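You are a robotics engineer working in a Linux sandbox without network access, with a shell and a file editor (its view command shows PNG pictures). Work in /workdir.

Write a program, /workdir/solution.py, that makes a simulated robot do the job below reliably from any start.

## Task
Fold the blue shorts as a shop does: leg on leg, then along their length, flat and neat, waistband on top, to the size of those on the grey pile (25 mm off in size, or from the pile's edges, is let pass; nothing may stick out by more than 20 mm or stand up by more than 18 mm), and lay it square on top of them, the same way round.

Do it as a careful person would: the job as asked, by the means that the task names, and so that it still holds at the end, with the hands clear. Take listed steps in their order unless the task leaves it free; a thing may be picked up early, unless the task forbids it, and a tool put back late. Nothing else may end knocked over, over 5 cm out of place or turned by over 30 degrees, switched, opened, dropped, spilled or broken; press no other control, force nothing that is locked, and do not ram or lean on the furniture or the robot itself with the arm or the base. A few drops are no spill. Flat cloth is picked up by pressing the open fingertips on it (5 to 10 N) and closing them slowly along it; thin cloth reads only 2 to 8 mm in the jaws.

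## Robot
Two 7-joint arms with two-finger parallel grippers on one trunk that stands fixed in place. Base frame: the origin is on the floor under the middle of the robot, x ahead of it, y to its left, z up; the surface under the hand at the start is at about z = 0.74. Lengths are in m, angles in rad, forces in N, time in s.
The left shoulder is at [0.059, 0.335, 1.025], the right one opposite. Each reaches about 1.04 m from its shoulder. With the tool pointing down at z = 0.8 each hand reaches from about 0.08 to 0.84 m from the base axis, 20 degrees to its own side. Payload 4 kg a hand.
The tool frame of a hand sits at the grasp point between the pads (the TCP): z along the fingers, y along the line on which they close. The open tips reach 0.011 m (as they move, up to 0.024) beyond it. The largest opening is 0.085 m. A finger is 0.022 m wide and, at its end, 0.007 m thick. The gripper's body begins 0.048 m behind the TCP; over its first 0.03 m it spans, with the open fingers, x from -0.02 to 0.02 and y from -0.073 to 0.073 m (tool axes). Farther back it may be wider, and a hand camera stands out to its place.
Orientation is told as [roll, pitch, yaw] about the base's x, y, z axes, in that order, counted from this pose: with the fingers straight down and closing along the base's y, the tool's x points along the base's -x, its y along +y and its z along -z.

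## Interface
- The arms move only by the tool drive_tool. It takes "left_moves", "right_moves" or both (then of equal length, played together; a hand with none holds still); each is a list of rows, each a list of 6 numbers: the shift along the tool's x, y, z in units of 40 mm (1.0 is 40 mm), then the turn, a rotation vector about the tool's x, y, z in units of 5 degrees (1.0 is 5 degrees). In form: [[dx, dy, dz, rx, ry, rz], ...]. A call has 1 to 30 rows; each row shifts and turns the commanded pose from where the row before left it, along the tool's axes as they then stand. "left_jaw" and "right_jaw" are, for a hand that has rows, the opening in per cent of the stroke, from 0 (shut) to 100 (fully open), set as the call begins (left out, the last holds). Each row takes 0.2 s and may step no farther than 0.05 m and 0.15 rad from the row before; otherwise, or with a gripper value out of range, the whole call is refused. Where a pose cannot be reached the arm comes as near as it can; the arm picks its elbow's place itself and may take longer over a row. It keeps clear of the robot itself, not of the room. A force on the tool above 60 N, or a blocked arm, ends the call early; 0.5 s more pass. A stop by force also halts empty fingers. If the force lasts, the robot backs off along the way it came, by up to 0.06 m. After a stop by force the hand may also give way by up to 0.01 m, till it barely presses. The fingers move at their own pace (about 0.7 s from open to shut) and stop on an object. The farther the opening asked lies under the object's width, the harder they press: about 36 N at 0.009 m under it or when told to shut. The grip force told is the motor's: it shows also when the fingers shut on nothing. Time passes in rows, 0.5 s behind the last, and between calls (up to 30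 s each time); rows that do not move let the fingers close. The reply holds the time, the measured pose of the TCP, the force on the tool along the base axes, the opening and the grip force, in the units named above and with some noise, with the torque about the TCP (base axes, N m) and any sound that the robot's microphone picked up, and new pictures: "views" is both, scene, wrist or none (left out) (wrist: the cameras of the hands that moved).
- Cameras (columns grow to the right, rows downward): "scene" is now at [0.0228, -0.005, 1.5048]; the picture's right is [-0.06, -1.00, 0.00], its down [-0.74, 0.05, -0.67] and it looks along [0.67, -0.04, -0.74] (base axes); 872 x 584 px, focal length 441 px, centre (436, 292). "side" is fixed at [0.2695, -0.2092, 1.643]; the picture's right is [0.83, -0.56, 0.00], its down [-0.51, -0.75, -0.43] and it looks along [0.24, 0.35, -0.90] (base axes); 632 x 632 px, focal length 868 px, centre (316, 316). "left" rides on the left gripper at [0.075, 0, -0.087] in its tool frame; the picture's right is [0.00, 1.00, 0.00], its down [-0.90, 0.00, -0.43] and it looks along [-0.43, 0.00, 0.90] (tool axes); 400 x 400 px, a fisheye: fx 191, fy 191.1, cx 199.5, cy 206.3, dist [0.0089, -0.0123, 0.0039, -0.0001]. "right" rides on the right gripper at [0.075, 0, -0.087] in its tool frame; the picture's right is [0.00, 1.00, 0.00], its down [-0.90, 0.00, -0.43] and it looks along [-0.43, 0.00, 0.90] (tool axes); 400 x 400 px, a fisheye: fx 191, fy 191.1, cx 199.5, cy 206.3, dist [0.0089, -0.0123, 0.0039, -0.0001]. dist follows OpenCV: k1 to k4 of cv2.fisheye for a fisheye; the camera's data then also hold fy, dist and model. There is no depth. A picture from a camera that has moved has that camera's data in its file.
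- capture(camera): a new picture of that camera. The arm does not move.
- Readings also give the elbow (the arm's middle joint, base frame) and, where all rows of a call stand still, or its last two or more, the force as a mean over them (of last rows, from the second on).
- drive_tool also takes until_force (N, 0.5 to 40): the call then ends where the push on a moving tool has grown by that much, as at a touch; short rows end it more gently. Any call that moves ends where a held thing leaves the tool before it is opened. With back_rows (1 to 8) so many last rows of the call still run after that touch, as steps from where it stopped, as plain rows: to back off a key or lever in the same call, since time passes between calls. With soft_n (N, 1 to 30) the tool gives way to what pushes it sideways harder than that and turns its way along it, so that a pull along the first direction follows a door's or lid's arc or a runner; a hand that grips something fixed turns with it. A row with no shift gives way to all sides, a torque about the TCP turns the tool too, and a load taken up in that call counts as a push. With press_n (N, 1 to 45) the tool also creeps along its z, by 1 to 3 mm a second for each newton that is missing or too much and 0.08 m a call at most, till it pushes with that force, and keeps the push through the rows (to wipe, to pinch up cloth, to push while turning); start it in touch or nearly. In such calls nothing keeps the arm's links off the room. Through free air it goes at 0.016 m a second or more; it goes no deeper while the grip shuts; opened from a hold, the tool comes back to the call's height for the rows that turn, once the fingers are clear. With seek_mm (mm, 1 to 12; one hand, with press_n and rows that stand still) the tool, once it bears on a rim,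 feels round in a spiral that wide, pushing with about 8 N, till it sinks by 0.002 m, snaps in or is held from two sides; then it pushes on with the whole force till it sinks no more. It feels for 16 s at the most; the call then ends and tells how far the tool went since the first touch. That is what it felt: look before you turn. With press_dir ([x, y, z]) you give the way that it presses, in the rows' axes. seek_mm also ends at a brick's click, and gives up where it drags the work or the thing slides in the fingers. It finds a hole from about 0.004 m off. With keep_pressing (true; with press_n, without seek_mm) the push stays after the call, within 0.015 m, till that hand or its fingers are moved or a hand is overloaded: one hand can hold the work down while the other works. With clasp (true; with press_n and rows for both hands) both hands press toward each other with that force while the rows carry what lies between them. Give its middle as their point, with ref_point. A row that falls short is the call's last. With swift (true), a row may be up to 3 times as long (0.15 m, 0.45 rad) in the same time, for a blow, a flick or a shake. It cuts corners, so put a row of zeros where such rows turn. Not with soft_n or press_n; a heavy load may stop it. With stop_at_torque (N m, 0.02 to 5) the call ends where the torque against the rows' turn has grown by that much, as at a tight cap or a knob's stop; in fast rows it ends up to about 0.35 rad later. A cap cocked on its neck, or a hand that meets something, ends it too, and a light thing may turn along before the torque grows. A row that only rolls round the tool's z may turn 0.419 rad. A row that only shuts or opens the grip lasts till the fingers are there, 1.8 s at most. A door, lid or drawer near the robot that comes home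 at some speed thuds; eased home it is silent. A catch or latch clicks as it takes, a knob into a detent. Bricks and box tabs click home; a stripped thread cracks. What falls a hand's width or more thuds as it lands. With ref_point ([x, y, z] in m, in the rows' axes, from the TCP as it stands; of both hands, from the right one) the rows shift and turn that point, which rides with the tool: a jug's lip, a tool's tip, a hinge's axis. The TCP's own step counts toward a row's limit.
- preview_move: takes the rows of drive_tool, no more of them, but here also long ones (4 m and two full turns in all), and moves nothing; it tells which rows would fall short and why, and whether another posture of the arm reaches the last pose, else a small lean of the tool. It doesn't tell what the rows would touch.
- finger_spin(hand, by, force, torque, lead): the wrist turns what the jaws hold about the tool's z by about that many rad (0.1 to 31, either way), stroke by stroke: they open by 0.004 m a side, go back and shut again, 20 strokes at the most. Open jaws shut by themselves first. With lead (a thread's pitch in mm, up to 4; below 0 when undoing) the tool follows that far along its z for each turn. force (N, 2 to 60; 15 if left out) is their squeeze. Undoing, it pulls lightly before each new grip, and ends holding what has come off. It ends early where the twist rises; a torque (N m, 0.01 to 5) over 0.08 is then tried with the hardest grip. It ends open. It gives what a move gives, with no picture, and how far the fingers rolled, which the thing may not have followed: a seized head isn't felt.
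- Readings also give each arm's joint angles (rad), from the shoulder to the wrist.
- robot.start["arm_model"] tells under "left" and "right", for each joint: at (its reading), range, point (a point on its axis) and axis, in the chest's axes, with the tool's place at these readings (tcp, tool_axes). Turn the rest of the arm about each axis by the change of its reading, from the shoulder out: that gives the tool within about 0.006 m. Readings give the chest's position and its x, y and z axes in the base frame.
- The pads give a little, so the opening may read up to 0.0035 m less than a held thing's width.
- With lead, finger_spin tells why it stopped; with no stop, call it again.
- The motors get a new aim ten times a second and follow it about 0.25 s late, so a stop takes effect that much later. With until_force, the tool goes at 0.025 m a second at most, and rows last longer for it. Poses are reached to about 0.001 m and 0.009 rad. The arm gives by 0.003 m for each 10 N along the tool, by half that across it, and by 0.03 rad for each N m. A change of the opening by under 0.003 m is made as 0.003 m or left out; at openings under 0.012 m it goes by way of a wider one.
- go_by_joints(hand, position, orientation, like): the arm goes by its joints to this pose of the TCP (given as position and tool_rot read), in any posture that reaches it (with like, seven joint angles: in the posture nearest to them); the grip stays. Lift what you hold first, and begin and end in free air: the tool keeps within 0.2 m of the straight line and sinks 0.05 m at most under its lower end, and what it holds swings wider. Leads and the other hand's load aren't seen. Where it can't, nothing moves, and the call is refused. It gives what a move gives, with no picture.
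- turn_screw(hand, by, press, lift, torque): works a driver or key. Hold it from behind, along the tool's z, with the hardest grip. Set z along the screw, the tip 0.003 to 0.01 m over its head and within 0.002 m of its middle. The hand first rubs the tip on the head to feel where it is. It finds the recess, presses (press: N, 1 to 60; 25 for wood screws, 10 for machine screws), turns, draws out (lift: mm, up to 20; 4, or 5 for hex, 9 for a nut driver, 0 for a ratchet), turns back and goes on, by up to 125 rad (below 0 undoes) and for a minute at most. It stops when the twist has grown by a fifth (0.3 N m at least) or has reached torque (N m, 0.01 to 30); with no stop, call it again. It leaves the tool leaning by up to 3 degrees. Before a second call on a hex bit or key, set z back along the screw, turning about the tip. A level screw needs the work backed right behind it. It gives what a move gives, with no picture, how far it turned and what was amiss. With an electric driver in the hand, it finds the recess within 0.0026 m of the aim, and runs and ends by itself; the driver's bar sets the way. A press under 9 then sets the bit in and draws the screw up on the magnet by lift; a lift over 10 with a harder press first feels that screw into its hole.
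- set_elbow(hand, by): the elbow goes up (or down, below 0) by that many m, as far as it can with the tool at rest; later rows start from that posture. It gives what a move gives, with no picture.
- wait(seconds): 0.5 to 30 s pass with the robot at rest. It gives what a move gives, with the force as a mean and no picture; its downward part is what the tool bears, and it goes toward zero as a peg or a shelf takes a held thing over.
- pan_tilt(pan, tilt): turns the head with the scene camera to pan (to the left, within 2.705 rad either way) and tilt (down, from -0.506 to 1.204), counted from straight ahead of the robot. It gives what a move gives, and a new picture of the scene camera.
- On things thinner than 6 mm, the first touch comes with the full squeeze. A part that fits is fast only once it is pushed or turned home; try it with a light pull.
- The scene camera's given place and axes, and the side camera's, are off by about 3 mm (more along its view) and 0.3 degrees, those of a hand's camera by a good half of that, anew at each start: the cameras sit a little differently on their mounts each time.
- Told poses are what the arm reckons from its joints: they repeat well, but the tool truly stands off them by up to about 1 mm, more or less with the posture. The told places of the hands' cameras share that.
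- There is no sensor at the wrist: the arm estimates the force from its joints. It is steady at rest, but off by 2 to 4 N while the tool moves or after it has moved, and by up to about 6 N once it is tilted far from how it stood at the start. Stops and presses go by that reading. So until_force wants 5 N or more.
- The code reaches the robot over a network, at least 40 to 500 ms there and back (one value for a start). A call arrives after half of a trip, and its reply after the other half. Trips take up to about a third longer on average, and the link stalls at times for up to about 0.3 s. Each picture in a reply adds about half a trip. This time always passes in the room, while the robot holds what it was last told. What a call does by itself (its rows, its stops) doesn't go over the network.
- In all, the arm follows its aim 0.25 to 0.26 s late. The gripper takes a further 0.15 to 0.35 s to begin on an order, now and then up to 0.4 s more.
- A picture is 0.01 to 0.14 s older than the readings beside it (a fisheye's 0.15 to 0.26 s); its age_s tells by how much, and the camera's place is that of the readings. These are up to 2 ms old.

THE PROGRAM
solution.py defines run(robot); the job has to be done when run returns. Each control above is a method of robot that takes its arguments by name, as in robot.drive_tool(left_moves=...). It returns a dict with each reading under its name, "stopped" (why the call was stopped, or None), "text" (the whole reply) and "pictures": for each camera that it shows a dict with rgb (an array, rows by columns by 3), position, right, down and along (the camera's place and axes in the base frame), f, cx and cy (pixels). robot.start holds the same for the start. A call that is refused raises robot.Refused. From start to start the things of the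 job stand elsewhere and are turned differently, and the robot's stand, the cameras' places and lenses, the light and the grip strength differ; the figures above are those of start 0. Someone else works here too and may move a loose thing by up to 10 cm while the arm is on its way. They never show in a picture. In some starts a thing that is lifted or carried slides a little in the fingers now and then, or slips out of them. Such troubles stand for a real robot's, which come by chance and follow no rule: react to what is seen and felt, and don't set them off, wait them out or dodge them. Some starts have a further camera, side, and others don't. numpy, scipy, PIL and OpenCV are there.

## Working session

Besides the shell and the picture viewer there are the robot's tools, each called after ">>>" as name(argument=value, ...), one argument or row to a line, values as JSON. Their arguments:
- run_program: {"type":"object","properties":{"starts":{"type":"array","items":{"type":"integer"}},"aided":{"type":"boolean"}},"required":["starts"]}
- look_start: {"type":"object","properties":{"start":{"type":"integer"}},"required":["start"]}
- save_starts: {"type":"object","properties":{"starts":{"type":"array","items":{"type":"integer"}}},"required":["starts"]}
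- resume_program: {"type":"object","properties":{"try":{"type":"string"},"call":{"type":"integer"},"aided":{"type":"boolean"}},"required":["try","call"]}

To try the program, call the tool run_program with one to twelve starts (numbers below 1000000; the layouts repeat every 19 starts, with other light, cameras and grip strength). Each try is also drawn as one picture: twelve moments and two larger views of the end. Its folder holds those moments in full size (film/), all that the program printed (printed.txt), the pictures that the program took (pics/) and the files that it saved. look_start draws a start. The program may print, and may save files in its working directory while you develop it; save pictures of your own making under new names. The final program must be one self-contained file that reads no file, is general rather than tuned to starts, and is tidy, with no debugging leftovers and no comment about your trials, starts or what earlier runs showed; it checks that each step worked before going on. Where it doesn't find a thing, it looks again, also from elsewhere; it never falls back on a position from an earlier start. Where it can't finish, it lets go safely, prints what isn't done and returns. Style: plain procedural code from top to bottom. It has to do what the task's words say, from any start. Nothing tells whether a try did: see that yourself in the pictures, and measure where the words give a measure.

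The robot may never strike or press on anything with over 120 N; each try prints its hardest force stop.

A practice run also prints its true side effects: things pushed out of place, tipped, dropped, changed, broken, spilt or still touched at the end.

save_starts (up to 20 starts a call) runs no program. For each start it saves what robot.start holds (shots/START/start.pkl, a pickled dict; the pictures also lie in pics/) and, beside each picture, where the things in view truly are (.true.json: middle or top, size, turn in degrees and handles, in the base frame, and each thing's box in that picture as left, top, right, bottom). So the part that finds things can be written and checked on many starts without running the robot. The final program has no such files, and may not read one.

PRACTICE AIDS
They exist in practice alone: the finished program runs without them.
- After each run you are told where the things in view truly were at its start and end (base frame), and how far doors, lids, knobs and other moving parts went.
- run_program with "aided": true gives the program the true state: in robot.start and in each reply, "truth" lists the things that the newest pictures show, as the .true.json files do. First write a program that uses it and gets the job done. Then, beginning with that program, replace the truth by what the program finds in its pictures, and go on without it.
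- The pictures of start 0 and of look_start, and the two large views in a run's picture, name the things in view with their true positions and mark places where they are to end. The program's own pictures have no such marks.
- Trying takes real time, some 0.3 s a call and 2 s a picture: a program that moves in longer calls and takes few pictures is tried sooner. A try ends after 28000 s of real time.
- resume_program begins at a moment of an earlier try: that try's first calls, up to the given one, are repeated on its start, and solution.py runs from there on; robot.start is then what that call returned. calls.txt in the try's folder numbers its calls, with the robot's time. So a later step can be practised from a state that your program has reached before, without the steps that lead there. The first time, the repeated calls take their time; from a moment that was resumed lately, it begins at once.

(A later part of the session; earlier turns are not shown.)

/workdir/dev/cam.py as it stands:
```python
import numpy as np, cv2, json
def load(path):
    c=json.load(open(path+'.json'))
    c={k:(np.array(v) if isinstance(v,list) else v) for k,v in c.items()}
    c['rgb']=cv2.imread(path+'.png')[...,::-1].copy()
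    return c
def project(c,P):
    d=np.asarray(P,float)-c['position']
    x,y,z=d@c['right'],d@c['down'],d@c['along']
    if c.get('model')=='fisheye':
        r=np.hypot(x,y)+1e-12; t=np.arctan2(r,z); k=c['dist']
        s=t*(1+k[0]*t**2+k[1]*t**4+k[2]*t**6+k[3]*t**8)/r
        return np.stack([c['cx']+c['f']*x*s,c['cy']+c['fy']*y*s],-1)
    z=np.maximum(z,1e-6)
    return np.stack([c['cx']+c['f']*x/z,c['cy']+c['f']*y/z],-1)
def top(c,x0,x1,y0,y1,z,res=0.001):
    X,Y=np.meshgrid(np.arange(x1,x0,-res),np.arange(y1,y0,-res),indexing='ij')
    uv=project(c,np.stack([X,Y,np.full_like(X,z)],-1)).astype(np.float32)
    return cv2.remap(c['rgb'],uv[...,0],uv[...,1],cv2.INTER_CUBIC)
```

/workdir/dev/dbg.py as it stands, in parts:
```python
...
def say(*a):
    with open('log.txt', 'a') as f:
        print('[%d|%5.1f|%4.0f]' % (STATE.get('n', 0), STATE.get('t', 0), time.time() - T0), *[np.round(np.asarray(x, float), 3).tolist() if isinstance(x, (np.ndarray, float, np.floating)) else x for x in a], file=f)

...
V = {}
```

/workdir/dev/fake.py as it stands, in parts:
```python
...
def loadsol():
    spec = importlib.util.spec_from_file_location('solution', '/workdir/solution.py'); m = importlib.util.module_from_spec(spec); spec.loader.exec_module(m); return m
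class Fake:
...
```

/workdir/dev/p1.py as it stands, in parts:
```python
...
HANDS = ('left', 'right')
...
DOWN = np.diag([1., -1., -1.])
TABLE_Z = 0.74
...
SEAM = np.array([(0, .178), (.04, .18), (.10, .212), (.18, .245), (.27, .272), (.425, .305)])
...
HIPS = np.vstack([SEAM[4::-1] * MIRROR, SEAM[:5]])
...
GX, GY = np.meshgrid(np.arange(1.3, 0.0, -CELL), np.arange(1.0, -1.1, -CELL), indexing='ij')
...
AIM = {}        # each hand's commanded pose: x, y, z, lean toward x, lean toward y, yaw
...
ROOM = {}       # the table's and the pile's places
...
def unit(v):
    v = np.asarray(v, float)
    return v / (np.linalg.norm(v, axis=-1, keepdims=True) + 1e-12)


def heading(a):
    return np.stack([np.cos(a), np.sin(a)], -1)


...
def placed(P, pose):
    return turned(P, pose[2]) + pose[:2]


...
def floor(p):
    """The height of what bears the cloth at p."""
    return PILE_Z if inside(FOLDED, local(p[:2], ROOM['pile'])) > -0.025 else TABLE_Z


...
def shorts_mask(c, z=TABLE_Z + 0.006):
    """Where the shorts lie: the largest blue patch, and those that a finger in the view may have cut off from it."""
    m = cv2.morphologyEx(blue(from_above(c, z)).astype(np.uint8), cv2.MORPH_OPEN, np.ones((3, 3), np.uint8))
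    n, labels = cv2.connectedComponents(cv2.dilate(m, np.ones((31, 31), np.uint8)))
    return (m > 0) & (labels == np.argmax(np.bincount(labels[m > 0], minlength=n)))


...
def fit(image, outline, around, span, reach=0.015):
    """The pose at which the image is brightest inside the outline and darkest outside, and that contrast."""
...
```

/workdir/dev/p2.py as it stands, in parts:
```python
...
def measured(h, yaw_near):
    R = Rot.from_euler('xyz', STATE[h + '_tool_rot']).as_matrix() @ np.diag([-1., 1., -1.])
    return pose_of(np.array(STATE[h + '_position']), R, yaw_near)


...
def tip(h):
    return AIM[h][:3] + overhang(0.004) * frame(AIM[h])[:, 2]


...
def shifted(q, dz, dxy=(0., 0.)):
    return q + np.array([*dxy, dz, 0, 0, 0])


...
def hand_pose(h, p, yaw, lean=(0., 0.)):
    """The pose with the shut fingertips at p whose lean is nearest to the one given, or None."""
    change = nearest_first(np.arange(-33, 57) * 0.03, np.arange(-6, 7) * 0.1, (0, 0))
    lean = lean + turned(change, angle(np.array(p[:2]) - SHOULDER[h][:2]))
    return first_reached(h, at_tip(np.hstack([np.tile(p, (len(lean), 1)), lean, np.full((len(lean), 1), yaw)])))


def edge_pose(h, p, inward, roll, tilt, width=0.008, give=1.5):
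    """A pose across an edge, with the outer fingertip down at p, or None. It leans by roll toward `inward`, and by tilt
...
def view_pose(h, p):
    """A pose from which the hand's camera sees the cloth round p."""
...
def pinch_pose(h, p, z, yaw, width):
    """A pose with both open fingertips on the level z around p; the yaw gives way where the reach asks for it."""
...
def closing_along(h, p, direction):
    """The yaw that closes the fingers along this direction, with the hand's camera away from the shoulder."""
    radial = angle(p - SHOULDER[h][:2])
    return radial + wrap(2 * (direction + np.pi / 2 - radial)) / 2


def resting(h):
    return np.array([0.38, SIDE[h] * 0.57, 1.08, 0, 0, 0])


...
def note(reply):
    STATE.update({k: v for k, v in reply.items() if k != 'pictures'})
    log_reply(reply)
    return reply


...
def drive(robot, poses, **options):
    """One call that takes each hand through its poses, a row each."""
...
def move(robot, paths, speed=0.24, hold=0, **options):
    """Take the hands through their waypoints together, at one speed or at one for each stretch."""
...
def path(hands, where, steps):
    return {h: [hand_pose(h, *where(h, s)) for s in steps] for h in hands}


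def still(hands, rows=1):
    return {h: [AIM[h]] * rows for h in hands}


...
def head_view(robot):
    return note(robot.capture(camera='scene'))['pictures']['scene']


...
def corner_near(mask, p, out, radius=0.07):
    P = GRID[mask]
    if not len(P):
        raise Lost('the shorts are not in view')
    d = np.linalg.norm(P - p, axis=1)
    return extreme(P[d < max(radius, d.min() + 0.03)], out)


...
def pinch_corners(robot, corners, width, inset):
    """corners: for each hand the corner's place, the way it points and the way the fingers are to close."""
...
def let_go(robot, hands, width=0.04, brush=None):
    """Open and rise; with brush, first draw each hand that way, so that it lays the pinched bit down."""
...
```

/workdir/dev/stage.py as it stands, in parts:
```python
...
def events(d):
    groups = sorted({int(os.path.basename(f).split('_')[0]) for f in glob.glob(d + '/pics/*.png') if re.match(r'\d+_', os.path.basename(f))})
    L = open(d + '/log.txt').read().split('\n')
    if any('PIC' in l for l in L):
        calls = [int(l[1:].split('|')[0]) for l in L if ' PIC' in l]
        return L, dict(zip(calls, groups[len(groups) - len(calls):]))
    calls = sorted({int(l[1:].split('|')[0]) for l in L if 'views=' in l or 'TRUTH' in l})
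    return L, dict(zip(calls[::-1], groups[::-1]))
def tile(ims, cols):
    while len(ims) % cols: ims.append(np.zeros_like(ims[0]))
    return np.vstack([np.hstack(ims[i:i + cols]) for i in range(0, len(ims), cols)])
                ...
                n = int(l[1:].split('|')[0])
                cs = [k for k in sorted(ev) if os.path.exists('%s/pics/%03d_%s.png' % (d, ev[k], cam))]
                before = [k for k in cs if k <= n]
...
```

View /workdir/dev/v.png

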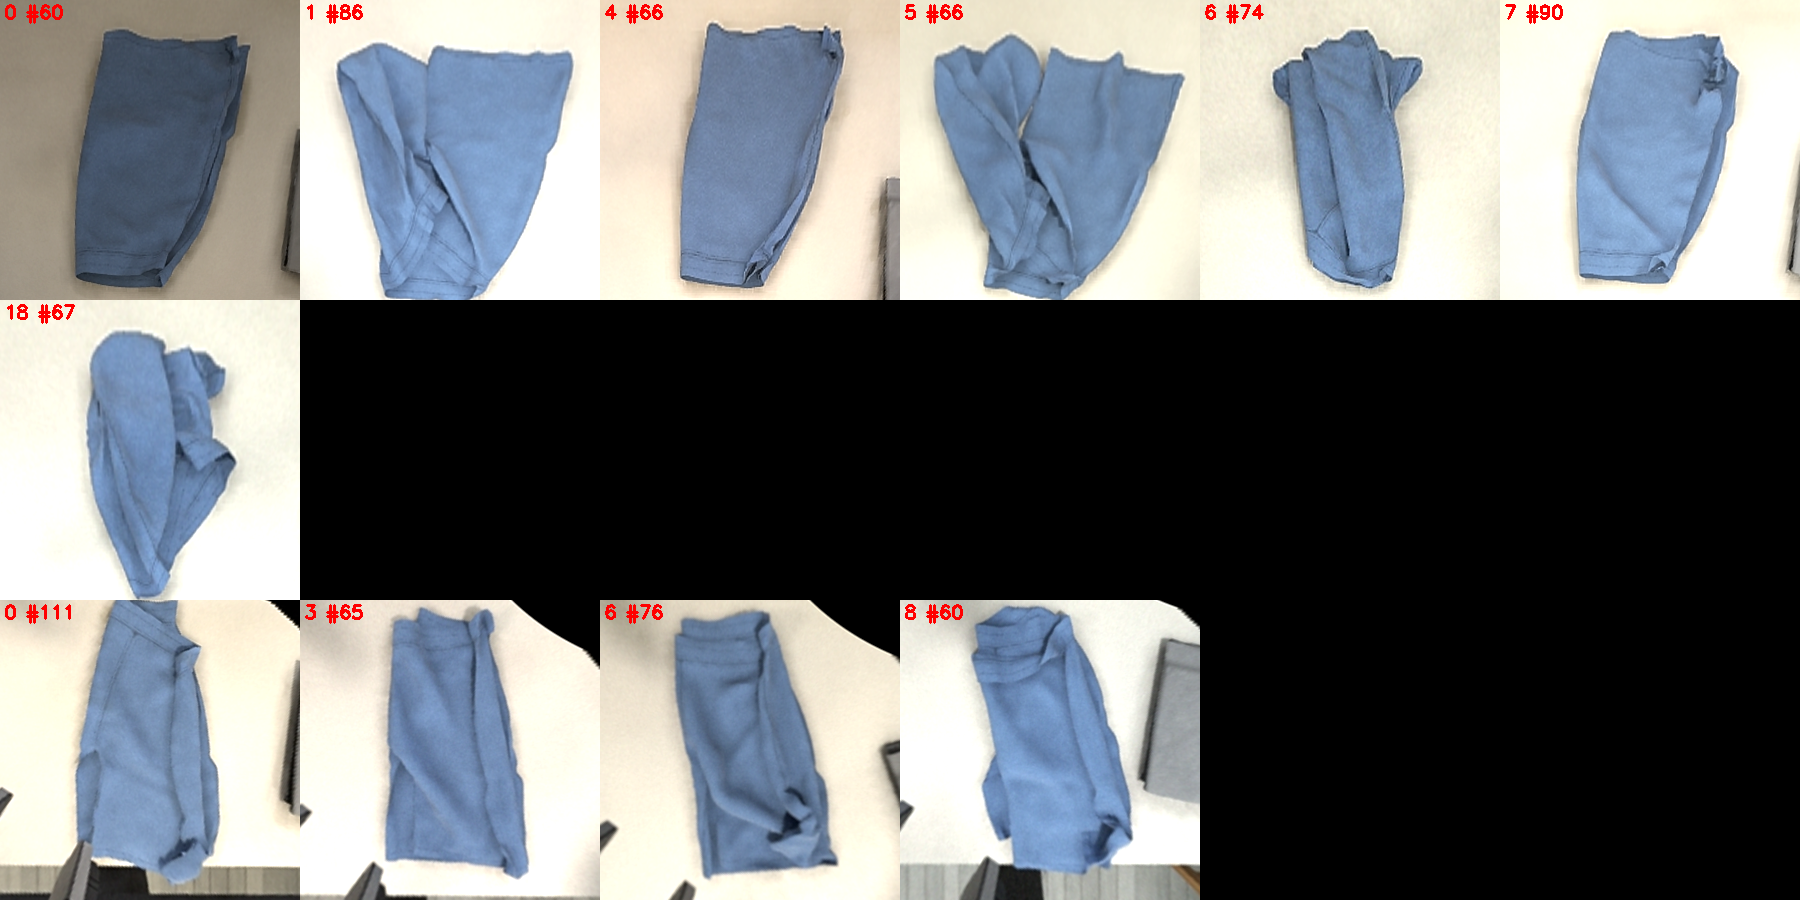

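```bash
cd /workdir; grep SETUP runs/018_start16/log.txt; sed -n '66,72p' runs/018_start16/calls.txt; awk -F'[[|]' '$2>=67 && $2<=70' runs/018_start16/log.txt | cut -c1-300
cat > dev/x3.py <<'EOF'

def resumed(robot, room):
    note(robot.start)
    for h in HANDS:
        AIM[h] = measured(h, 0.)
    ROOM.update(room)
    import json
    Q = json.load(open('/workdir/dev/queue.json'))
    V.update(Q.pop(0))
    json.dump(Q, open('/workdir/dev/queue.json', 'w'))
    say('V', V)


def fold_x(robot):
    mask = shorts_mask(head_view(robot))
    pose, _ = fit(mask, HIPS, ROOM['turn'], 20, 0.02)
    out, corner = {'left': 0.9, 'right': 0.75 * np.pi}, {'left': SEAM[-1], 'right': SEAM[0]}
    inset = dict(zip(HANDS, V.get('end', (0.02, 0.024))))
    at = {(h, s): corner_near(mask, placed(corner[h] * [1, s], pose), pose[2] + s * out[h]) for h in HANDS for s in (1, -1)}
    say('AT', pose, *[(k, np.round(v, 3).tolist()) for k, v in at.items()])
    closing = dict(zip(HANDS, V.get('closing', (out['left'], out['right']))))
    pinch_corners(robot, {h: (at[h, 1], pose[2] + out[h], pose[2] + closing[h]) for h in HANDS}, V.get('width', 0.04), V.get('inset', 0.012))
    start, yaw = {h: tip(h) for h in HANDS}, {h: AIM[h][5] for h in HANDS}
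    ends = {h: at[h, -1] - inset[h] * heading(pose[2] - out[h]) for h in HANDS}
    ends['left'] = ends['right'] + unit(ends['left'] - ends['right']) * (np.linalg.norm(start['left'] - start['right']) - V.get('slack', 0.012))
    lean0 = AIM['right'][3:5].copy()

    def arc(h, s):
        radius = (ends[h] - start[h][:2]) / 2
        z = start[h][2] + (floor(ends[h]) + V.get('zend', 0.021) - start[h][2]) * s ** 0.3 + V.get('high', 0.75) * np.linalg.norm(radius) * np.sin(np.pi * s)
        lean = (h == 'right') * (lean0 * (1 - s) + V.get('lean', 0.6) * s * heading(pose[2] + np.pi / 2))
        return [*(start[h][:2] + radius * (1 - np.cos(np.pi * s))), z], yaw[h] - 2 * (yaw[h] - pose[2]) * s, lean

    if V.get('pics'):
        move(robot, path(HANDS, arc, np.linspace(0.06, 0.5, 7)), speed=[0.15] + [0.24] * 6, views='both')
        move(robot, path(HANDS, arc, np.linspace(0.57, 1, 7)), speed=[0.24] * 5 + [0.15, 0.1], views='both')
    else:
        move(robot, path(HANDS, arc, np.linspace(0.06, 1, 14)), speed=[0.15] + [0.24] * 11 + [0.15, 0.1], views='scene')
    let_go(robot, HANDS, V.get('open', 0.04), brush={h: pose[2] - out[h] for h in HANDS} if V.get('brush') else None)
    return pose


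def show(robot, pose, tag):
    reply = move(robot, {'left': [view_pose('left', placed([0.22, 0.1], pose))], 'right': [view_pose('right', placed([0.2, -0.3], pose))]}, speed=0.45, hold=1, views='both')
    say(tag)
    return reply


def smooth_x(robot, pose):
    p = placed([0.21, -0.06], pose)
    q = pinch_pose('left', p, TABLE_Z + 0.008, closing_along('left', p, pose[2] + 0.5), 0.07)
    lean = V.get('slean', 0.5) * heading(pose[2] + np.pi / 2)

    def stroke(x, d, z):
        y = -np.interp(x, *SEAM.T)
        return hand_pose('right', [*placed([x, y + d], pose), TABLE_Z + z], pose[2] - np.pi / 2 * V.get('syaw', 0), lean)

    xs = V.get('xs', (0.39, 0.27, 0.15, 0.03))
    z = V.get('sz', 0.012)
    move(robot, {'left': [shifted(q, 0.06), shifted(q, 0.012), q], 'right': [stroke(xs[0], 0.08, 0.07)] * 3}, speed=[0.4, 0.2, 0.08], left_jaw=82, right_jaw=0)
    drive(robot, still(['left'], 2), press_n=5)
    for x in xs:
        move(robot, {'right': [stroke(x, 0.08, 0.06), stroke(x, 0.075, z), stroke(x, -0.03, z), stroke(x, -0.03, 0.06)]}, speed=[0.24, 0.2, 0.12, 0.24], views='both' if V.get('pics') else 'none')
    move(robot, {'left': [shifted(AIM['left'], 0.08)]})


def run(robot):
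    resumed(robot, ROOM16)
    try:
        pose = fold_x(robot)
        show(robot, pose, 'HALF')
        if V.get('smooth'):
            smooth_x(robot, pose)
            show(robot, pose, 'HALF2')
    except Lost as e:
        say('END', repr(e))
EOF
```

```text
[4| 19.2|  22] SETUP {'limit': 280, 'brush': 0, 'brush2': True, 'e': 0.012, 'force': 0} {'turn': np.float64(0.0), 'near': np.float64(0.31811989924432926), 'left': np.float64(0.44583526448362537), 'pile': array([ 0.62746138, -0.52941916, -0.19046069]), 'edge': np.float64(-0.3506830683926154), 'waist': 0.385, 'middle': 0.09, 'lane': np.float64(0.49811989924432926)}
66 157.8 s drive_tool
67 158.8 s drive_tool
68 162.2 s drive_tool
69 162.3 s capture
70 162.6 s capture
71 167.2 s drive_tool
72 168.6 s drive_tool
[67|158.8|1562]   drive 2   ('l', [0.409, 0.245, 0.874, 0.0, 0.0, -2.362], [-0.5, -0.9, 0.6], 0.0399, [-0.6, -1.3, 1.2]) ('r', [0.409, -0.065, 0.874, 0.0, 0.0, 2.363], [1.3, 0.5, 0.8], 0.0405, [-0.1, -1.4, 0.8])
[68|162.2|1568]   drive 10 swift=True  ('l', [0.38, 0.57, 1.08, 0.0, 0.0, 0.0], [-0.3, -2.3, 0.8], 0.0399, [-1.4, -1.0, 0.3]) ('r', [0.38, -0.57, 1.08, 0.0, 0.0, 0.0], [1.0, 0.1, 0.6], 0.0405, [-1.5, -1.4, 0.1])
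[69|162.2|1569] PIC
[69|162.2|1569]    TRUTH 0.766 0.93 [[0.838, 0.402, 0.754], [0.841, -0.161, 0.741], [0.397, -0.08, 0.75], [0.385, 0.256, 0.748]] [0.403, 0.086, 0.749] [[0.836, 0.407, 0.741], [0.377, 0.266, 0.742], [0.392, -0.087, 0.751], [0.861, -0.175, 0.749]]
[69|162.2|1570] STATE 0 1 0.226 [0.386, 0.089, 0.028] 0.997
[69|162.2|1570] leg 1 [0.473, 0.302] [0.469, 0.052] 0.333 0.309
[69|162.2|1570] leg -1 [0.473, 0.273] [0.461, 0.048] 0.333 0.322
[70|162.2|1571] PIC
[70|162.2|1571]    TRUTH 0.766 0.93 [[0.838, 0.402, 0.754], [0.841, -0.161, 0.741], [0.397, -0.08, 0.75], [0.385, 0.256, 0.748]] [0.403, 0.086, 0.749] [[0.836, 0.407, 0.741], [0.377, 0.266, 0.742], [0.392, -0.087, 0.751], [0.861, -0.175, 0.749]]
[70|162.2|1571] leg 1 [0.473, 0.302] [0.469, 0.053] 0.333 0.31
[70|162.2|1571] leg -1 [0.473, 0.273] [0.462, 0.047] 0.335 0.311
```

```bash
cd /workdir; cat > dev/mk.sh <<'EOF'
#!/bin/bash
# mk.sh EXTRA...: solution.py from the parts, and extra files after them
cd /workdir; cat dev/dbg.py dev/p1.py dev/p2.py dev/p3.py > solution.py
for f in "$@"; do echo >> solution.py; cat dev/$f >> solution.py; done
python3 -c "import ast;ast.parse(open('/workdir/solution.py').read())"
EOF
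chmod +x dev/mk.sh
cat >> dev/x3.py <<'EOF'

ROOM16 = {'turn': 0., 'near': 0.318, 'left': 0.446, 'pile': np.array([0.62746138, -0.52941916, -0.19046069]), 'edge': -0.35, 'waist': 0.385, 'middle': 0.09, 'lane': 0.498}
EOF
cat > dev/queue.json <<'EOF'
[{"pics":1,"smooth":1},
 {"width":0.026,"inset":0.005,"slack":0.0,"end":[0.012,0.015],"zend":0.018},
 {"closing":[1.57,1.57],"width":0.04,"inset":0.012,"slack":0.0,"lean":0.9,"high":0.9}]
EOF
dev/mk.sh x3.py; cat dev/fake.py | head -60
```

```text
"""Kinematic stand-in for the robot, to catch Python errors and unreachable poses offline."""
import sys, os, pickle, importlib.util, json
import numpy as np, cv2
from scipy.spatial.transform import Rotation as Rot
def loadsol():
    spec = importlib.util.spec_from_file_location('solution', '/workdir/solution.py'); m = importlib.util.module_from_spec(spec); spec.loader.exec_module(m); return m
class Fake:
    class Refused(Exception): pass
    def __init__(s, start, pile):
        s.start = pickle.load(open('/workdir/shots/%d/start.pkl' % start, 'rb'))
        s.p = {h: np.array(s.start[h + '_position']) for h in ('left', 'right')}
        s.R = {h: Rot.from_euler('xyz', s.start[h + '_tool_rot']).as_matrix() @ np.diag([-1., 1, -1]) for h in s.p}
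        s.w = {h: 0.085 for h in s.p}; s.t = 0; s.pile = pile
    def reply(s):
        r = dict(t=s.t, stopped=None, text='', pictures=dict(s.start['pictures']), truth=[s.pile])
        for h in s.p:
            r[h + '_position'] = s.p[h].tolist(); r[h + '_tool_rot'] = Rot.from_matrix(s.R[h] @ np.diag([-1., 1, -1])).as_euler('xyz').tolist()
            r[h + '_force'] = [0, 0, 0]; r[h + '_gripper_width'] = s.w[h]; r[h + '_joint angles'] = [-1.25, 0.62, -1.3, 1.4, 0.6, 1.6, 0.]
        return r
    def drive_tool(s, swift=False, **kw):
        n = set(); track = {h: [(s.p[h], s.R[h])] for h in s.p}
        for h in s.p:
            rows = kw.get(h + '_moves')
            if rows is None:
                assert h + '_jaw' not in kw; continue
            n.add(len(rows)); assert 1 <= len(rows) <= 30
            for r in rows:
                d, a = np.array(r[:3]) * 0.04, np.radians(5) * np.array(r[3:])
                k = 3 if swift else 1
                assert np.linalg.norm(d) <= 0.05 * k and np.linalg.norm(a) <= 0.15 * k, (d, a, swift)
                s.p[h] = s.p[h] + s.R[h] @ d; s.R[h] = s.R[h] @ Rot.from_rotvec(a).as_matrix(); track[h].append((s.p[h], s.R[h]))
            if h + '_jaw' in kw: s.w[h] = max(0.004, kw[h + '_jaw'] * 0.00085)
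        assert len(n) == 1
        from clear import clearance
        at = lambda h, i: track[h][min(i, len(track[h]) - 1)]
        c = min(clearance({h: at(h, i)[0] for h in s.p}, {h: at(h, i)[1] for h in s.p}) for i in range(max(n) + 1))
        if c[0] < 0.135: open('log.txt', 'a').write('   CLOSE %.3f %s %s\n' % (c[0], {h[0]: np.round(s.p[h], 2).tolist() for h in s.p}, c[1:]))
        s.t += 0.2 * n.pop() + 0.8
        return s.reply()
    def go_by_joints(s, hand, position, orientation, like):
        s.p[hand] = np.array(position); s.R[hand] = Rot.from_euler('xyz', orientation).as_matrix() @ np.diag([-1., 1, -1]); s.t += 2
        return s.reply()
    def pan_tilt(s, pan, tilt): s.t += 1; return s.reply()
    def capture(s, camera): s.t += 0.3; return s.reply()
def polymask(m, P):
    im = np.zeros(m.GX.shape, np.uint8)
    cv2.fillPoly(im, [np.round(np.stack([(m.GY[0, 0] - P[:, 1]) / m.RES, (m.GX[0, 0] - P[:, 0]) / m.RES], -1)).astype(np.int32)], 1)
    return im > 0
```

```bash
cd /workdir; cat > dev/t_x3.py <<'EOF'
import sys, os, json, shutil, numpy as np, cv2
sys.path.insert(0, '/workdir/dev')
from fake import *
os.makedirs('/tmp/t_start16', exist_ok=True); os.chdir('/tmp/t_start16')
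Q = open('/workdir/dev/queue.json').read()
try:
    for _ in json.loads(Q):
        open('log.txt', 'w').close()
        m = loadsol(); r = Fake(16, {'name': 'x'})
        for h in m.HANDS:
            r.p[h] = m.resting(h)[:3]; r.R[h] = m.DOWN.copy()
        r.start = r.reply()
        half = np.vstack([m.SEAM, m.INSEAM]); P = m.placed(np.vstack([half, half[::-1] * [1, -1]]), np.array([0.386, 0.089, 0.028]))
        def poly(P):
            im = np.zeros(m.GX.shape, np.uint8)
            cv2.fillPoly(im, [np.round(np.stack([(m.GY[0, 0] - P[:, 1]) / m.CELL, (m.GX[0, 0] - P[:, 0]) / m.CELL], -1)).astype(np.int32)], 1)
            return im > 0
        m.shorts_mask = lambda c, z=0: poly(P)
        m.run(r)
        print(''.join(l[:int(os.environ.get('W', 170))] + '\n' for l in open('log.txt').read().split('\n') if 'PIC' not in l and (os.environ.get('ALL') or 'drive' not in l)))
finally:
    open('/workdir/dev/queue.json', 'w').write(Q)
EOF
python3 dev/t_x3.py
```

```text
[0|  0.0|   0] V {'pics': 1, 'smooth': 1}
[1|  0.3|   0] AT [0.385, 0.09, 0.025] (('left', 1), [0.801, 0.405]) (('left', -1), [0.819, -0.203]) (('right', 1), [0.383, 0.265]) (('right', -1), [0.391, -0.087])
[2|  3.3|   0] pinch ('left', [0.801, 0.405], [0.802, 0.406]) ('right', [0.383, 0.265], [0.382, 0.266])
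[10| 17.3|   0] HALF
   CLOSE 0.130 {'l': [0.6, 0.03, 0.76], 'r': [0.66, -0.22, 0.82]} ('Lcam0', 'Rhand11', [0.0, -0.0, -1.0], [-0.01, 0.48, -0.88])
   CLOSE 0.108 {'l': [0.6, 0.03, 0.76], 'r': [0.54, -0.18, 0.82]} ('Lcam0', 'Rcam0', [0.0, -0.0, -1.0], [-0.01, 0.48, -0.88])
[18| 34.9|   0] HALF2


[0|  0.0|   0] V {'width': 0.026, 'inset': 0.005, 'slack': 0.0, 'end': [0.012, 0.015], 'zend': 0.018}
[1|  0.3|   0] AT [0.385, 0.09, 0.025] (('left', 1), [0.801, 0.405]) (('left', -1), [0.819, -0.203]) (('right', 1), [0.383, 0.265]) (('right', -1), [0.391, -0.087])
[2|  3.3|   0] pinch ('left', [0.801, 0.405], [0.802, 0.406]) ('right', [0.383, 0.265], [0.382, 0.266])
[9| 16.5|   0] HALF


[0|  0.0|   0] V {'closing': [1.57, 1.57], 'width': 0.04, 'inset': 0.012, 'slack': 0.0, 'lean': 0.9, 'high': 0.9}
[1|  0.3|   0] AT [0.385, 0.09, 0.025] (('left', 1), [0.801, 0.405]) (('left', -1), [0.819, -0.203]) (('right', 1), [0.383, 0.265]) (('right', -1), [0.391, -0.087])
[2|  3.3|   0] pinch ('left', [0.801, 0.405], [0.802, 0.406]) ('right', [0.383, 0.265], [0.382, 0.266])
[9| 16.5|   0] HALF
```

```bash
cd /workdir; python3 - <<'EOF'
s=open('dev/x3.py').read()
s=s.replace("""    p = placed([0.21, -0.06], pose)
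    q = pinch_pose('left', p, TABLE_Z + 0.008, closing_along('left', p, pose[2] + 0.5), 0.07)
""","""    q = edge_pose('left', [*placed([0.17, -0.06], pose), TABLE_Z + 0.008], pose[2], 0., 0.55, 0.07, give=0.1)
""")
open('dev/x3.py','w').write(s)
EOF
dev/mk.sh x3.py; python3 dev/t_x3.py | head -12; cat dev/queue.json
```

```text
[0|  0.0|   0] V {'pics': 1, 'smooth': 1}
[1|  0.3|   0] AT [0.385, 0.09, 0.025] (('left', 1), [0.801, 0.405]) (('left', -1), [0.819, -0.203]) (('right', 1), [0.383, 0.265]) (('right', -1), [0.391, -0.087])
[2|  3.3|   0] pinch ('left', [0.801, 0.405], [0.802, 0.406]) ('right', [0.383, 0.265], [0.382, 0.266])
[10| 17.3|   0] HALF
[18| 36.1|   0] HALF2


[0|  0.0|   0] V {'width': 0.026, 'inset': 0.005, 'slack': 0.0, 'end': [0.012, 0.015], 'zend': 0.018}
[1|  0.3|   0] AT [0.385, 0.09, 0.025] (('left', 1), [0.801, 0.405]) (('left', -1), [0.819, -0.203]) (('right', 1), [0.383, 0.265]) (('right', -1), [0.391, -0.087])
[2|  3.3|   0] pinch ('left', [0.801, 0.405], [0.802, 0.406]) ('right', [0.383, 0.265], [0.382, 0.266])
[9| 16.5|   0] HALF

[{"pics":1,"smooth":1},
 {"width":0.026,"inset":0.005,"slack":0.0,"end":[0.012,0.015],"zend":0.018},
 {"closing":[1.57,1.57],"width":0.04,"inset":0.012,"slack":0.0,"lean":0.9,"high":0.9}]
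```

>>> resume_program(
  try="018_start16",
  call=68,
  aided=true,
)

```text
start 16: the program ran to its end; ended at 204 s after 18 calls; force stops 0; side effects: none; picture: runs/019_start16/film.png
truly, at the start (base frame, m): blue shorts middle [0.608, -0.16, 0.769], its own corners (two of the hem, then the upper outer ends) [[0.578, -0.069, 0.748], [0.509, -0.164, 0.741], [0.661, -0.216, 0.742], [0.633, -0.064, 0.745]], the middle of its top edge [0.719, -0.127, 0.742], 20% lying open; folded grey shorts middle [0.646, -0.542, 0.764], turned -101.0 degrees; folded grey shorts middle [0.641, -0.544, 0.748], turned -104.0 degrees
truly, at the end (base frame, m): blue shorts middle [0.63, -0.056, 0.746], its own corners (two of the hem, then the upper outer ends) [[0.852, -0.216, 0.763], [0.834, -0.174, 0.741], [0.404, -0.098, 0.748], [0.42, -0.126, 0.742]], the middle of its top edge [0.407, 0.055, 0.76], 48% lying open; folded grey shorts middle [0.646, -0.542, 0.764], turned -101.0 degrees
```

>>> resume_program(
  try="018_start16",
  call=68,
  aided=true,
)

```text
start 16: the program ran to its end; ended at 182 s after 9 calls; force stops 0; side effects: none; picture: runs/020_start16/film.png
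truly, at the start (base frame, m): blue shorts middle [0.608, -0.16, 0.769], its own corners (two of the hem, then the upper outer ends) [[0.578, -0.069, 0.748], [0.509, -0.164, 0.741], [0.661, -0.216, 0.742], [0.633, -0.064, 0.745]], the middle of its top edge [0.719, -0.127, 0.742], 20% lying open; folded grey shorts middle [0.646, -0.542, 0.764], turned -101.0 degrees; folded grey shorts middle [0.641, -0.544, 0.748], turned -104.0 degrees
truly, at the end (base frame, m): blue shorts middle [0.627, -0.037, 0.747], its own corners (two of the hem, then the upper outer ends) [[0.877, -0.159, 0.759], [0.828, -0.163, 0.741], [0.39, -0.092, 0.747], [0.4, -0.08, 0.762]], the middle of its top edge [0.406, 0.075, 0.745], 49% lying open; folded grey shorts middle [0.646, -0.542, 0.764], turned -101.0 degrees
```

>>> resume_program(
  try="018_start16",
  call=68,
  aided=true,
)

```text
start 16: the program ran to its end; ended at 183 s after 9 calls; force stops 0; side effects: none; picture: runs/021_start16/film.png
truly, at the start (base frame, m): blue shorts middle [0.608, -0.16, 0.769], its own corners (two of the hem, then the upper outer ends) [[0.578, -0.069, 0.748], [0.509, -0.164, 0.741], [0.661, -0.216, 0.742], [0.633, -0.064, 0.745]], the middle of its top edge [0.719, -0.127, 0.742], 20% lying open; folded grey shorts middle [0.646, -0.542, 0.764], turned -101.0 degrees; folded grey shorts middle [0.641, -0.544, 0.748], turned -104.0 degrees
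truly, at the end (base frame, m): blue shorts middle [0.624, -0.042, 0.747], its own corners (two of the hem, then the upper outer ends) [[0.875, -0.17, 0.775], [0.835, -0.161, 0.741], [0.396, -0.079, 0.748], [0.41, -0.092, 0.78]], the middle of its top edge [0.401, 0.07, 0.761], 48% lying open; folded grey shorts middle [0.646, -0.542, 0.764], turned -101.0 degrees
```

```bash
cd /workdir; for r in 019 020 021; do cut -c1-250 runs/${r}_start16/log.txt | grep -v PIC | sed -E 's/, \[[-0-9., ]*\]\)/)/g'; done
```

```text
[0|162.2| 782] V {'pics': 1, 'smooth': 1}
[1|162.2| 784]    TRUTH 0.766 0.93 [[0.838, 0.402, 0.754], [0.841, -0.161, 0.741], [0.397, -0.08, 0.75], [0.385, 0.256, 0.748]] [0.403, 0.086, 0.749] [[0.836, 0.407, 0.741], [0.377, 0.266, 0.742], [0.392, -0.087, 0.751], [0.861, -0.175, 0.749]]
[1|162.2| 784] AT [0.386, 0.089, 0.028] (('left', 1)) (('left', -1)) (('right', 1)) (('right', -1))
[2|166.9| 789]    TRUTH 0.766 0.93 [[0.838, 0.402, 0.754], [0.841, -0.161, 0.741], [0.397, -0.08, 0.75], [0.385, 0.256, 0.748]] [0.403, 0.086, 0.749] [[0.836, 0.407, 0.741], [0.377, 0.266, 0.742], [0.392, -0.087, 0.751], [0.861, -0.175, 0.749]]
[2|166.9| 789]   drive 11 views=wrist left_ja=47 right_j=47 swift=True  ('l', [0.843, 0.395, 0.855, 0.352, -0.264, -0.643], [-0.8, -2.0, -1.5], 0.0399) ('r', [0.392, 0.257, 0.852, 0.0, 0.0, 0.813], [1.1, -0.2, 1.0], 0.0405, [0.8, -
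[2|166.9| 790] pinch ('left', [0.85, 0.405]) ('right', [0.384, 0.265])
[3|169.1| 795]   drive 3   ('l', [0.829, 0.395, 0.77, 0.288, -0.216, -0.643], [0.0, -2.3, 0.9], 0.0399) ('r', [0.392, 0.259, 0.767, 0.0, 0.0, 0.813], [0.6, 1.2, 0.3], 0.0405)
[4|170.1| 798]   drive 2 press_n=7  ('l', [0.831, 0.395, 0.767, 0.293, -0.217, -0.643], [-1.7, -1.5, 2.7], 0.0399) ('r', [0.391, 0.26, 0.766, 0.002, 0.005, 0.817], [1.1, 1.2, 2.8], 0.0405)
[5|171.7| 805]   drive 1 press_n=7 left_ja=0 right_j=0  ('l', [0.831, 0.393, 0.768, 0.291, -0.212, -0.648], [-2.8, -3.0, 6.8], 0.0033) ('r', [0.392, 0.26, 0.767, 0.006, 0.007, 0.816], [2.0, 0.5, 7.1], 0.0027)
[6|174.7| 823]    TRUTH 0.973 0.57 [[0.847, 0.118, 0.961], [0.839, -0.16, 0.741], [0.398, -0.073, 0.748], [0.398, 0.092, 0.893]] [0.4, 0.085, 0.747] [[0.85, 0.151, 0.784], [0.39, 0.131, 0.777], [0.393, -0.081, 0.749], [0.859, -0.173, 0.749]]
[6|174.7| 823]   drive 11 views=both  ('l', [0.837, 0.119, 0.983, 0.491, -0.136, 0.028], [-1.3, -0.2, -1.0], 0.0033) ('r', [0.404, 0.09, 0.904, -0.005, 0.303, 0.028], [2.7, 0.6, 1.4], 0.0027)
[7|177.7| 841]    TRUTH 0.78 0.46 [[0.856, -0.155, 0.76], [0.839, -0.161, 0.741], [0.4, -0.077, 0.749], [0.412, -0.074, 0.774]] [0.405, 0.078, 0.756] [[0.401, 0.08, 0.755], [0.395, -0.084, 0.748], [0.859, -0.179, 0.743], [0.849, 0.059, 0.745]]
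[7|177.7| 841]   drive 11 views=both  ('l', [0.843, -0.147, 0.778, 0.69, -0.424, 0.704], [-2.8, -1.8, 1.3], 0.0027) ('r', [0.416, -0.08, 0.781, -0.017, 0.6, -0.76], [3.4, -0.8, 2.1], 0.0027)
[8|180.0| 852]   drive 1 left_ja=47 right_j=47  ('l', [0.843, -0.147, 0.778, 0.69, -0.424, 0.704], [-0.8, -3.7, 3.3], 0.0405) ('r', [0.416, -0.08, 0.781, -0.017, 0.6, -0.76], [1.2, 0.5, 1.7], 0.0396)
[9|181.8| 860]   drive 2   ('l', [0.819, -0.132, 0.855, 0.69, -0.424, 0.704], [-0.9, -2.0, 0.5], 0.0399) ('r', [0.416, -0.103, 0.864, -0.017, 0.6, -0.76], [0.8, 0.0, 1.6], 0.0396)
[10|184.1| 866]    TRUTH 0.782 0.47 [[0.862, -0.15, 0.762], [0.839, -0.164, 0.741], [0.396, -0.088, 0.747], [0.408, -0.106, 0.761]] [0.405, 0.073, 0.756] [[0.401, 0.075, 0.755], [0.393, -0.095, 0.745], [0.879, -0.176, 0.749], [0.854, 0.057, 0.744]]
[10|184.1| 866]   drive 8 views=both swift=True  ('l', [0.531, 0.214, 1.07, -0.0, 0.0, -0.251], [2.3, -1.9, -0.1], 0.0399) ('r', [0.522, -0.223, 1.07, -0.0, -0.0, 0.238], [0.2, 0.6, -0.5], 0.0396)
[10|184.1| 866] HALF
[11|187.0| 873]   drive 10 left_ja=82 right_j=0 swift=True  ('l', [0.593, 0.043, 0.767, 0.015, -0.55, -1.543], [1.0, -2.7, 2.2], 0.0699) ('r', [0.78, -0.13, 0.831, 0.101, 0.534, 0.028], [1.0, -0.3, 0.4], 0.0)
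[12|188.0| 879]   drive 2 press_n=5  ('l', [0.596, 0.042, 0.763, 0.016, -0.55, -1.539], [0.2, -0.6, 6.6], 0.0705)
[13|190.0| 898]    TRUTH 0.775 0.48 [[0.851, -0.213, 0.765], [0.834, -0.174, 0.741], [0.397, -0.087, 0.747], [0.411, -0.107, 0.761]] [0.408, 0.073, 0.756] [[0.404, 0.075, 0.756], [0.393, -0.095, 0.745], [0.861, -0.22, 0.755], [0.856, 0.049, 0.745]]
[13|190.0| 898]   drive 7 views=both  ('r', [0.783, -0.239, 0.821, 0.105, 0.517, 0.028], [2.1, 0.3, -1.6], 0.0)
[14|193.1| 942]    TRUTH 0.773 0.49 [[0.852, -0.216, 0.763], [0.834, -0.174, 0.741], [0.397, -0.087, 0.747], [0.41, -0.108, 0.759]] [0.408, 0.073, 0.756] [[0.404, 0.075, 0.756], [0.393, -0.095, 0.745], [0.862, -0.221, 0.752], [0.856, 0.049, 0.745]]
[14|193.1| 942]   drive 11 views=both  ('r', [0.665, -0.217, 0.821, -0.014, 0.5, 0.028], [1.3, -0.4, 0.3], 0.0)
[15|196.2| 985]    TRUTH 0.773 0.49 [[0.852, -0.216, 0.763], [0.834, -0.174, 0.741], [0.397, -0.087, 0.747], [0.411, -0.11, 0.756]] [0.408, 0.07, 0.758] [[0.404, 0.072, 0.758], [0.394, -0.095, 0.745], [0.862, -0.221, 0.752], [0.856, 0.049, 0.745]]
[15|196.2| 985]   drive 11 views=both  ('r', [0.544, -0.181, 0.821, -0.014, 0.5, 0.028], [1.6, 0.2, 0.7], 0.0)
[16|199.8|1019]    TRUTH 0.773 0.48 [[0.852, -0.216, 0.763], [0.834, -0.174, 0.741], [0.404, -0.098, 0.749], [0.42, -0.126, 0.742]] [0.407, 0.055, 0.76] [[0.401, 0.059, 0.751], [0.401, -0.103, 0.743], [0.862, -0.221, 0.752], [0.856, 0.049, 0.745]]
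[16|199.8|1019]   drive 11 views=both  ('r', [0.423, -0.131, 0.821, -0.014, 0.5, 0.028], [0.1, -1.6, 0.5], 0.0)
[17|201.1|1028]   drive 2   ('l', [0.596, 0.042, 0.843, 0.016, -0.55, -1.539], [0.2, -1.8, -1.1], 0.0699)
[18|204.1|1035]    TRUTH 0.773 0.48 [[0.852, -0.216, 0.763], [0.834, -0.174, 0.741], [0.404, -0.098, 0.748], [0.42, -0.126, 0.742]] [0.407, 0.055, 0.76] [[0.401, 0.059, 0.751], [0.4, -0.103, 0.743], [0.862, -0.221, 0.752], [0.856, 0.049, 0.745]]
[18|204.1|1035]   drive 8 views=both swift=True  ('l', [0.531, 0.214, 1.07, -0.0, 0.0, -0.251], [0.4, -2.4, 0.2], 0.0699) ('r', [0.522, -0.223, 1.07, -0.0, -0.0, 0.238], [0.5, 0.5, 0.6], 0.0)
[18|204.1|1035] HALF2
[0|162.2|   5] V {'width': 0.026, 'inset': 0.005, 'slack': 0.0, 'end': [0.012, 0.015], 'zend': 0.018}
[1|162.2|   7]    TRUTH 0.766 0.93 [[0.838, 0.402, 0.754], [0.841, -0.161, 0.741], [0.397, -0.08, 0.75], [0.385, 0.256, 0.748]] [0.403, 0.086, 0.749] [[0.836, 0.407, 0.741], [0.377, 0.266, 0.742], [0.392, -0.087, 0.751], [0.861, -0.175, 0.749]]
[1|162.2|   7] AT [0.387, 0.089, 0.028] (('left', 1)) (('left', -1)) (('right', 1)) (('right', -1))
[2|167.1|  12]    TRUTH 0.766 0.93 [[0.838, 0.402, 0.754], [0.841, -0.161, 0.741], [0.397, -0.08, 0.75], [0.385, 0.256, 0.748]] [0.403, 0.086, 0.749] [[0.836, 0.407, 0.741], [0.377, 0.266, 0.742], [0.392, -0.087, 0.751], [0.861, -0.175, 0.749]]
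[2|167.1|  12]   drive 11 views=wrist left_ja=31 right_j=31 swift=True  ('l', [0.847, 0.401, 0.856, 0.352, -0.264, -0.642], [0.0, -2.3, -0.7], 0.0261) ('r', [0.387, 0.262, 0.854, 0.0, 0.0, 0.814], [1.0, -0.9, 0.9], 0.0264, [0.8, -0
[2|167.1|  12] pinch ('left', [0.85, 0.405]) ('right', [0.384, 0.265])
[3|168.6|  14]   drive 3   ('l', [0.832, 0.4, 0.771, 0.288, -0.216, -0.642], [-1.3, -0.7, 1.2], 0.0261) ('r', [0.388, 0.265, 0.769, 0.0, 0.0, 0.814], [1.7, -0.5, 0.8], 0.0264)
[4|169.6|  19]   drive 2 press_n=7  ('l', [0.834, 0.4, 0.768, 0.291, -0.213, -0.645], [-1.5, -0.3, 4.6], 0.0261) ('r', [0.388, 0.266, 0.768, -0.001, 0.005, 0.814], [0.8, -0.7, 2.3], 0.0264)
[5|171.4|  27]   drive 1 press_n=7 left_ja=0 right_j=0  ('l', [0.834, 0.399, 0.768, 0.292, -0.214, -0.645], [-2.4, -1.6, 6.0], 0.0021) ('r', [0.389, 0.266, 0.768, 0.003, 0.006, 0.812], [1.9, -2.0, 7.1], 0.0015)
[6|176.5|  52]    TRUTH 0.768 0.49 [[0.863, -0.16, 0.761], [0.837, -0.165, 0.741], [0.398, -0.081, 0.746], [0.401, -0.066, 0.756]] [0.411, 0.08, 0.746] [[0.404, 0.089, 0.76], [0.393, -0.089, 0.746], [0.857, -0.186, 0.741], [0.856, 0.069, 0.752]]
[6|176.5|  52]   drive 21 views=scene  ('l', [0.855, -0.153, 0.774, 0.742, -0.455, 0.701], [-1.9, -1.0, 0.9], 0.0021) ('r', [0.41, -0.087, 0.778, -0.017, 0.6, -0.755], [0.9, -0.3, 1.8], 0.0015)
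[7|177.9|  59]   drive 1 left_ja=47 right_j=47  ('l', [0.855, -0.153, 0.774, 0.742, -0.455, 0.701], [-0.1, -2.4, 3.1], 0.0405) ('r', [0.41, -0.087, 0.778, -0.017, 0.6, -0.755], [0.6, 0.8, 3.5], 0.0408)
[8|179.1|  64]   drive 2   ('l', [0.829, -0.137, 0.849, 0.742, -0.455, 0.701], [-0.7, -3.1, -0.9], 0.0399) ('r', [0.41, -0.109, 0.861, -0.017, 0.6, -0.755], [1.0, -1.1, -0.5], 0.0405)
[9|181.4|  68]    TRUTH 0.771 0.49 [[0.877, -0.159, 0.759], [0.828, -0.163, 0.741], [0.39, -0.092, 0.747], [0.4, -0.08, 0.762]] [0.406, 0.075, 0.745] [[0.399, 0.084, 0.759], [0.387, -0.101, 0.746], [0.869, -0.174, 0.742], [0.853, 0.069, 0.753]]
[9|181.4|  68]   drive 8 views=both swift=True  ('l', [0.531, 0.214, 1.07, -0.0, 0.0, -0.251], [-0.4, -2.2, 0.6], 0.0399) ('r', [0.522, -0.223, 1.07, -0.0, -0.0, 0.238], [0.4, -0.4, 1.2], 0.0405)
[9|181.4|  68] HALF
[0|162.2|   6] V {'closing': [1.57, 1.57], 'width': 0.04, 'inset': 0.012, 'slack': 0.0, 'lean': 0.9, 'high': 0.9}
[1|162.2|   7]    TRUTH 0.766 0.93 [[0.838, 0.402, 0.754], [0.841, -0.161, 0.741], [0.397, -0.08, 0.75], [0.385, 0.256, 0.748]] [0.403, 0.086, 0.749] [[0.836, 0.407, 0.741], [0.377, 0.266, 0.742], [0.392, -0.087, 0.751], [0.861, -0.175, 0.749]]
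[1|162.2|   7] AT [0.387, 0.089, 0.028] (('left', 1)) (('left', -1)) (('right', 1)) (('right', -1))
[2|166.9|  14]    TRUTH 0.766 0.93 [[0.838, 0.402, 0.754], [0.841, -0.161, 0.741], [0.397, -0.08, 0.75], [0.385, 0.256, 0.748]] [0.403, 0.086, 0.749] [[0.836, 0.407, 0.741], [0.377, 0.266, 0.742], [0.392, -0.087, 0.751], [0.861, -0.175, 0.749]]
[2|166.9|  14]   drive 11 views=wrist left_ja=47 right_j=47 swift=True  ('l', [0.846, 0.396, 0.855, 0.32, 0.009, 0.028], [-0.1, -2.6, -0.1], 0.0399) ('r', [0.392, 0.257, 0.852, 0.0, 0.0, 0.028], [0.9, -0.6, 0.9], 0.0405, [0.8, -0.
[2|166.9|  14] pinch ('left', [0.85, 0.405]) ('right', [0.384, 0.265])
[3|168.5|  18]   drive 3   ('l', [0.829, 0.394, 0.77, 0.28, 0.008, 0.028], [0.5, -1.8, 1.3], 0.0399) ('r', [0.394, 0.259, 0.767, 0.0, 0.0, 0.028], [0.2, -0.3, 0.7], 0.0405)
[4|169.5|  24]   drive 2 press_n=7  ('l', [0.831, 0.395, 0.767, 0.28, 0.011, 0.025], [-0.6, -0.3, 3.2], 0.0399) ('r', [0.393, 0.26, 0.766, 0.003, 0.004, 0.03], [1.0, -0.4, 2.9], 0.0405)
[5|171.3|  40]   drive 1 press_n=7 left_ja=0 right_j=0  ('l', [0.832, 0.394, 0.768, 0.281, 0.009, 0.025], [-2.5, -2.3, 6.2], 0.0024) ('r', [0.394, 0.26, 0.768, 0.007, 0.005, 0.028], [1.5, -1.3, 6.4], 0.0039)
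[6|176.2| 103]    TRUTH 0.783 0.47 [[0.862, -0.15, 0.769], [0.835, -0.161, 0.741], [0.395, -0.073, 0.747], [0.409, -0.077, 0.764]] [0.401, 0.073, 0.76] [[0.393, 0.079, 0.756], [0.39, -0.081, 0.747], [0.871, -0.166, 0.75], [0.847, 0.063, 0.745]]
[6|176.2| 103]   drive 21 views=scene  ('l', [0.855, -0.148, 0.777, 0.744, -0.452, 0.032], [-1.7, -1.3, 2.3], 0.0024) ('r', [0.416, -0.085, 0.776, -0.025, 0.9, 0.029], [0.3, -0.7, 2.7], 0.0036)
[7|177.7| 119]   drive 1 left_ja=47 right_j=47  ('l', [0.855, -0.148, 0.777, 0.744, -0.452, 0.032], [-1.9, -4.3, 0.9], 0.0399) ('r', [0.416, -0.085, 0.776, -0.025, 0.9, 0.029], [0.4, 0.1, 4.1], 0.0405)
[8|179.5| 133]   drive 2   ('l', [0.829, -0.133, 0.852, 0.744, -0.452, 0.032], [-1.3, -2.8, 0.5], 0.0405) ('r', [0.417, -0.117, 0.851, -0.025, 0.9, 0.029], [0.4, -1.2, 0.2], 0.0396)
[9|182.5| 139]    TRUTH 0.788 0.48 [[0.875, -0.17, 0.775], [0.835, -0.161, 0.741], [0.396, -0.079, 0.748], [0.41, -0.092, 0.78]] [0.401, 0.07, 0.761] [[0.392, 0.077, 0.756], [0.39, -0.086, 0.748], [0.878, -0.174, 0.764], [0.847, 0.063, 0.745]]
[9|182.5| 139]   drive 7 views=both swift=True  ('l', [0.531, 0.214, 1.07, -0.0, 0.0, -0.251], [1.4, -1.0, 0.2], 0.0405) ('r', [0.522, -0.223, 1.07, -0.0, -0.0, 0.238], [0.9, -0.8, 1.1], 0.0396)
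[9|182.5| 139] HALF
```

```bash
cd /workdir; cat > dev/pick.py <<'EOF'
"""pick.py RUN_START:CALL:CAM[:top] ...: chosen pictures side by side; call -1 is the last"""
import sys, os, numpy as np, cv2
sys.path.insert(0, '/workdir/dev')
from stage import *
px = int(os.environ.get('PX', 400)); half = float(os.environ.get('HALF', 0.28)); ims = []
for a in sys.argv[1:]:
    r, n, cam, *mode = a.split(':'); d = glob.glob('runs/%s*' % r)[0] if '_' not in r else 'runs/' + r.replace('_', '_start')
    L, ev = events(d); cam = {'l': 'left', 'r': 'right', 's': 'scene'}[cam]
    ks = [k for k in sorted(ev) if os.path.exists('%s/pics/%03d_%s.png' % (d, ev[k], cam))]
    n = int(n); k = ks[n] if n < 0 else max(k for k in ks if k <= n)
    c = load('%s/pics/%03d_%s' % (d, ev[k], cam))
    if mode:
        t = top(c, 0.1, 1.2, -1.1, 0.9, 0.745, 0.01).astype(float)
        m = ((t[..., 2] - t[..., 0]) / (t[..., 2] + t[..., 0] + 12) > 0.13) & (t[..., 2] > t[..., 1])
        ii, jj = np.nonzero(m); x, y = 1.2 - 0.01 * np.mean(np.percentile(ii, [2, 98])), 0.9 - 0.01 * np.mean(np.percentile(jj, [2, 98]))
        im = cv2.resize(top(c, x - half, x + half, y - half, y + half, float(os.environ.get('Z', 0.748)), 2 * half / px), (px, px))
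    else:
        im = c['rgb']; g = im.astype(float); m = ((g[..., 2] - g[..., 0]) / (g[..., 2] + g[..., 0] + 12) > 0.13) & (g[..., 2] > g[..., 1])
        m = cv2.morphologyEx(m.astype(np.uint8), cv2.MORPH_OPEN, np.ones((5, 5)))
        ii, jj = np.nonzero(m)
        if len(ii):
            (i0, i1), (j0, j1) = np.percentile(ii, [0.3, 99.7]), np.percentile(jj, [0.3, 99.7]); k2 = int(min(max(i1 - i0, j1 - j0) / 2 + 14, 200))
            i, j = int(np.clip((i0 + i1) / 2, k2, im.shape[0] - k2)), int(np.clip((j0 + j1) / 2, k2, im.shape[1] - k2)); im = im[i - k2:i + k2, j - k2:j + k2]
        im = cv2.resize(im, (px, px), interpolation=cv2.INTER_CUBIC)
    m = im[..., 2].astype(int) - im[..., 0] > 20; g = 165. / np.median(im[..., 2][m]) if m.any() else 1
    im = np.ascontiguousarray(np.clip(im * g, 0, 255).astype(np.uint8))
    cv2.putText(im, '%s #%d %s' % (r, k, cam[0]), (4, 16), 0, 0.5, (255, 0, 0), 1); ims.append(im)
cv2.imwrite(os.environ.get('OUT', 'dev/v.png'), tile(ims, int(os.environ.get('COLS', 4)))[..., ::-1])
EOF
python3 dev/pick.py 019:6:s 019:7:s 019:10:r 019:18:r 020:6:s 020:9:r 021:6:s 021:9:r 019:10:s:t 019:18:s:t 020:9:s:t 021:9:s:t
```

```text
(no output)
```

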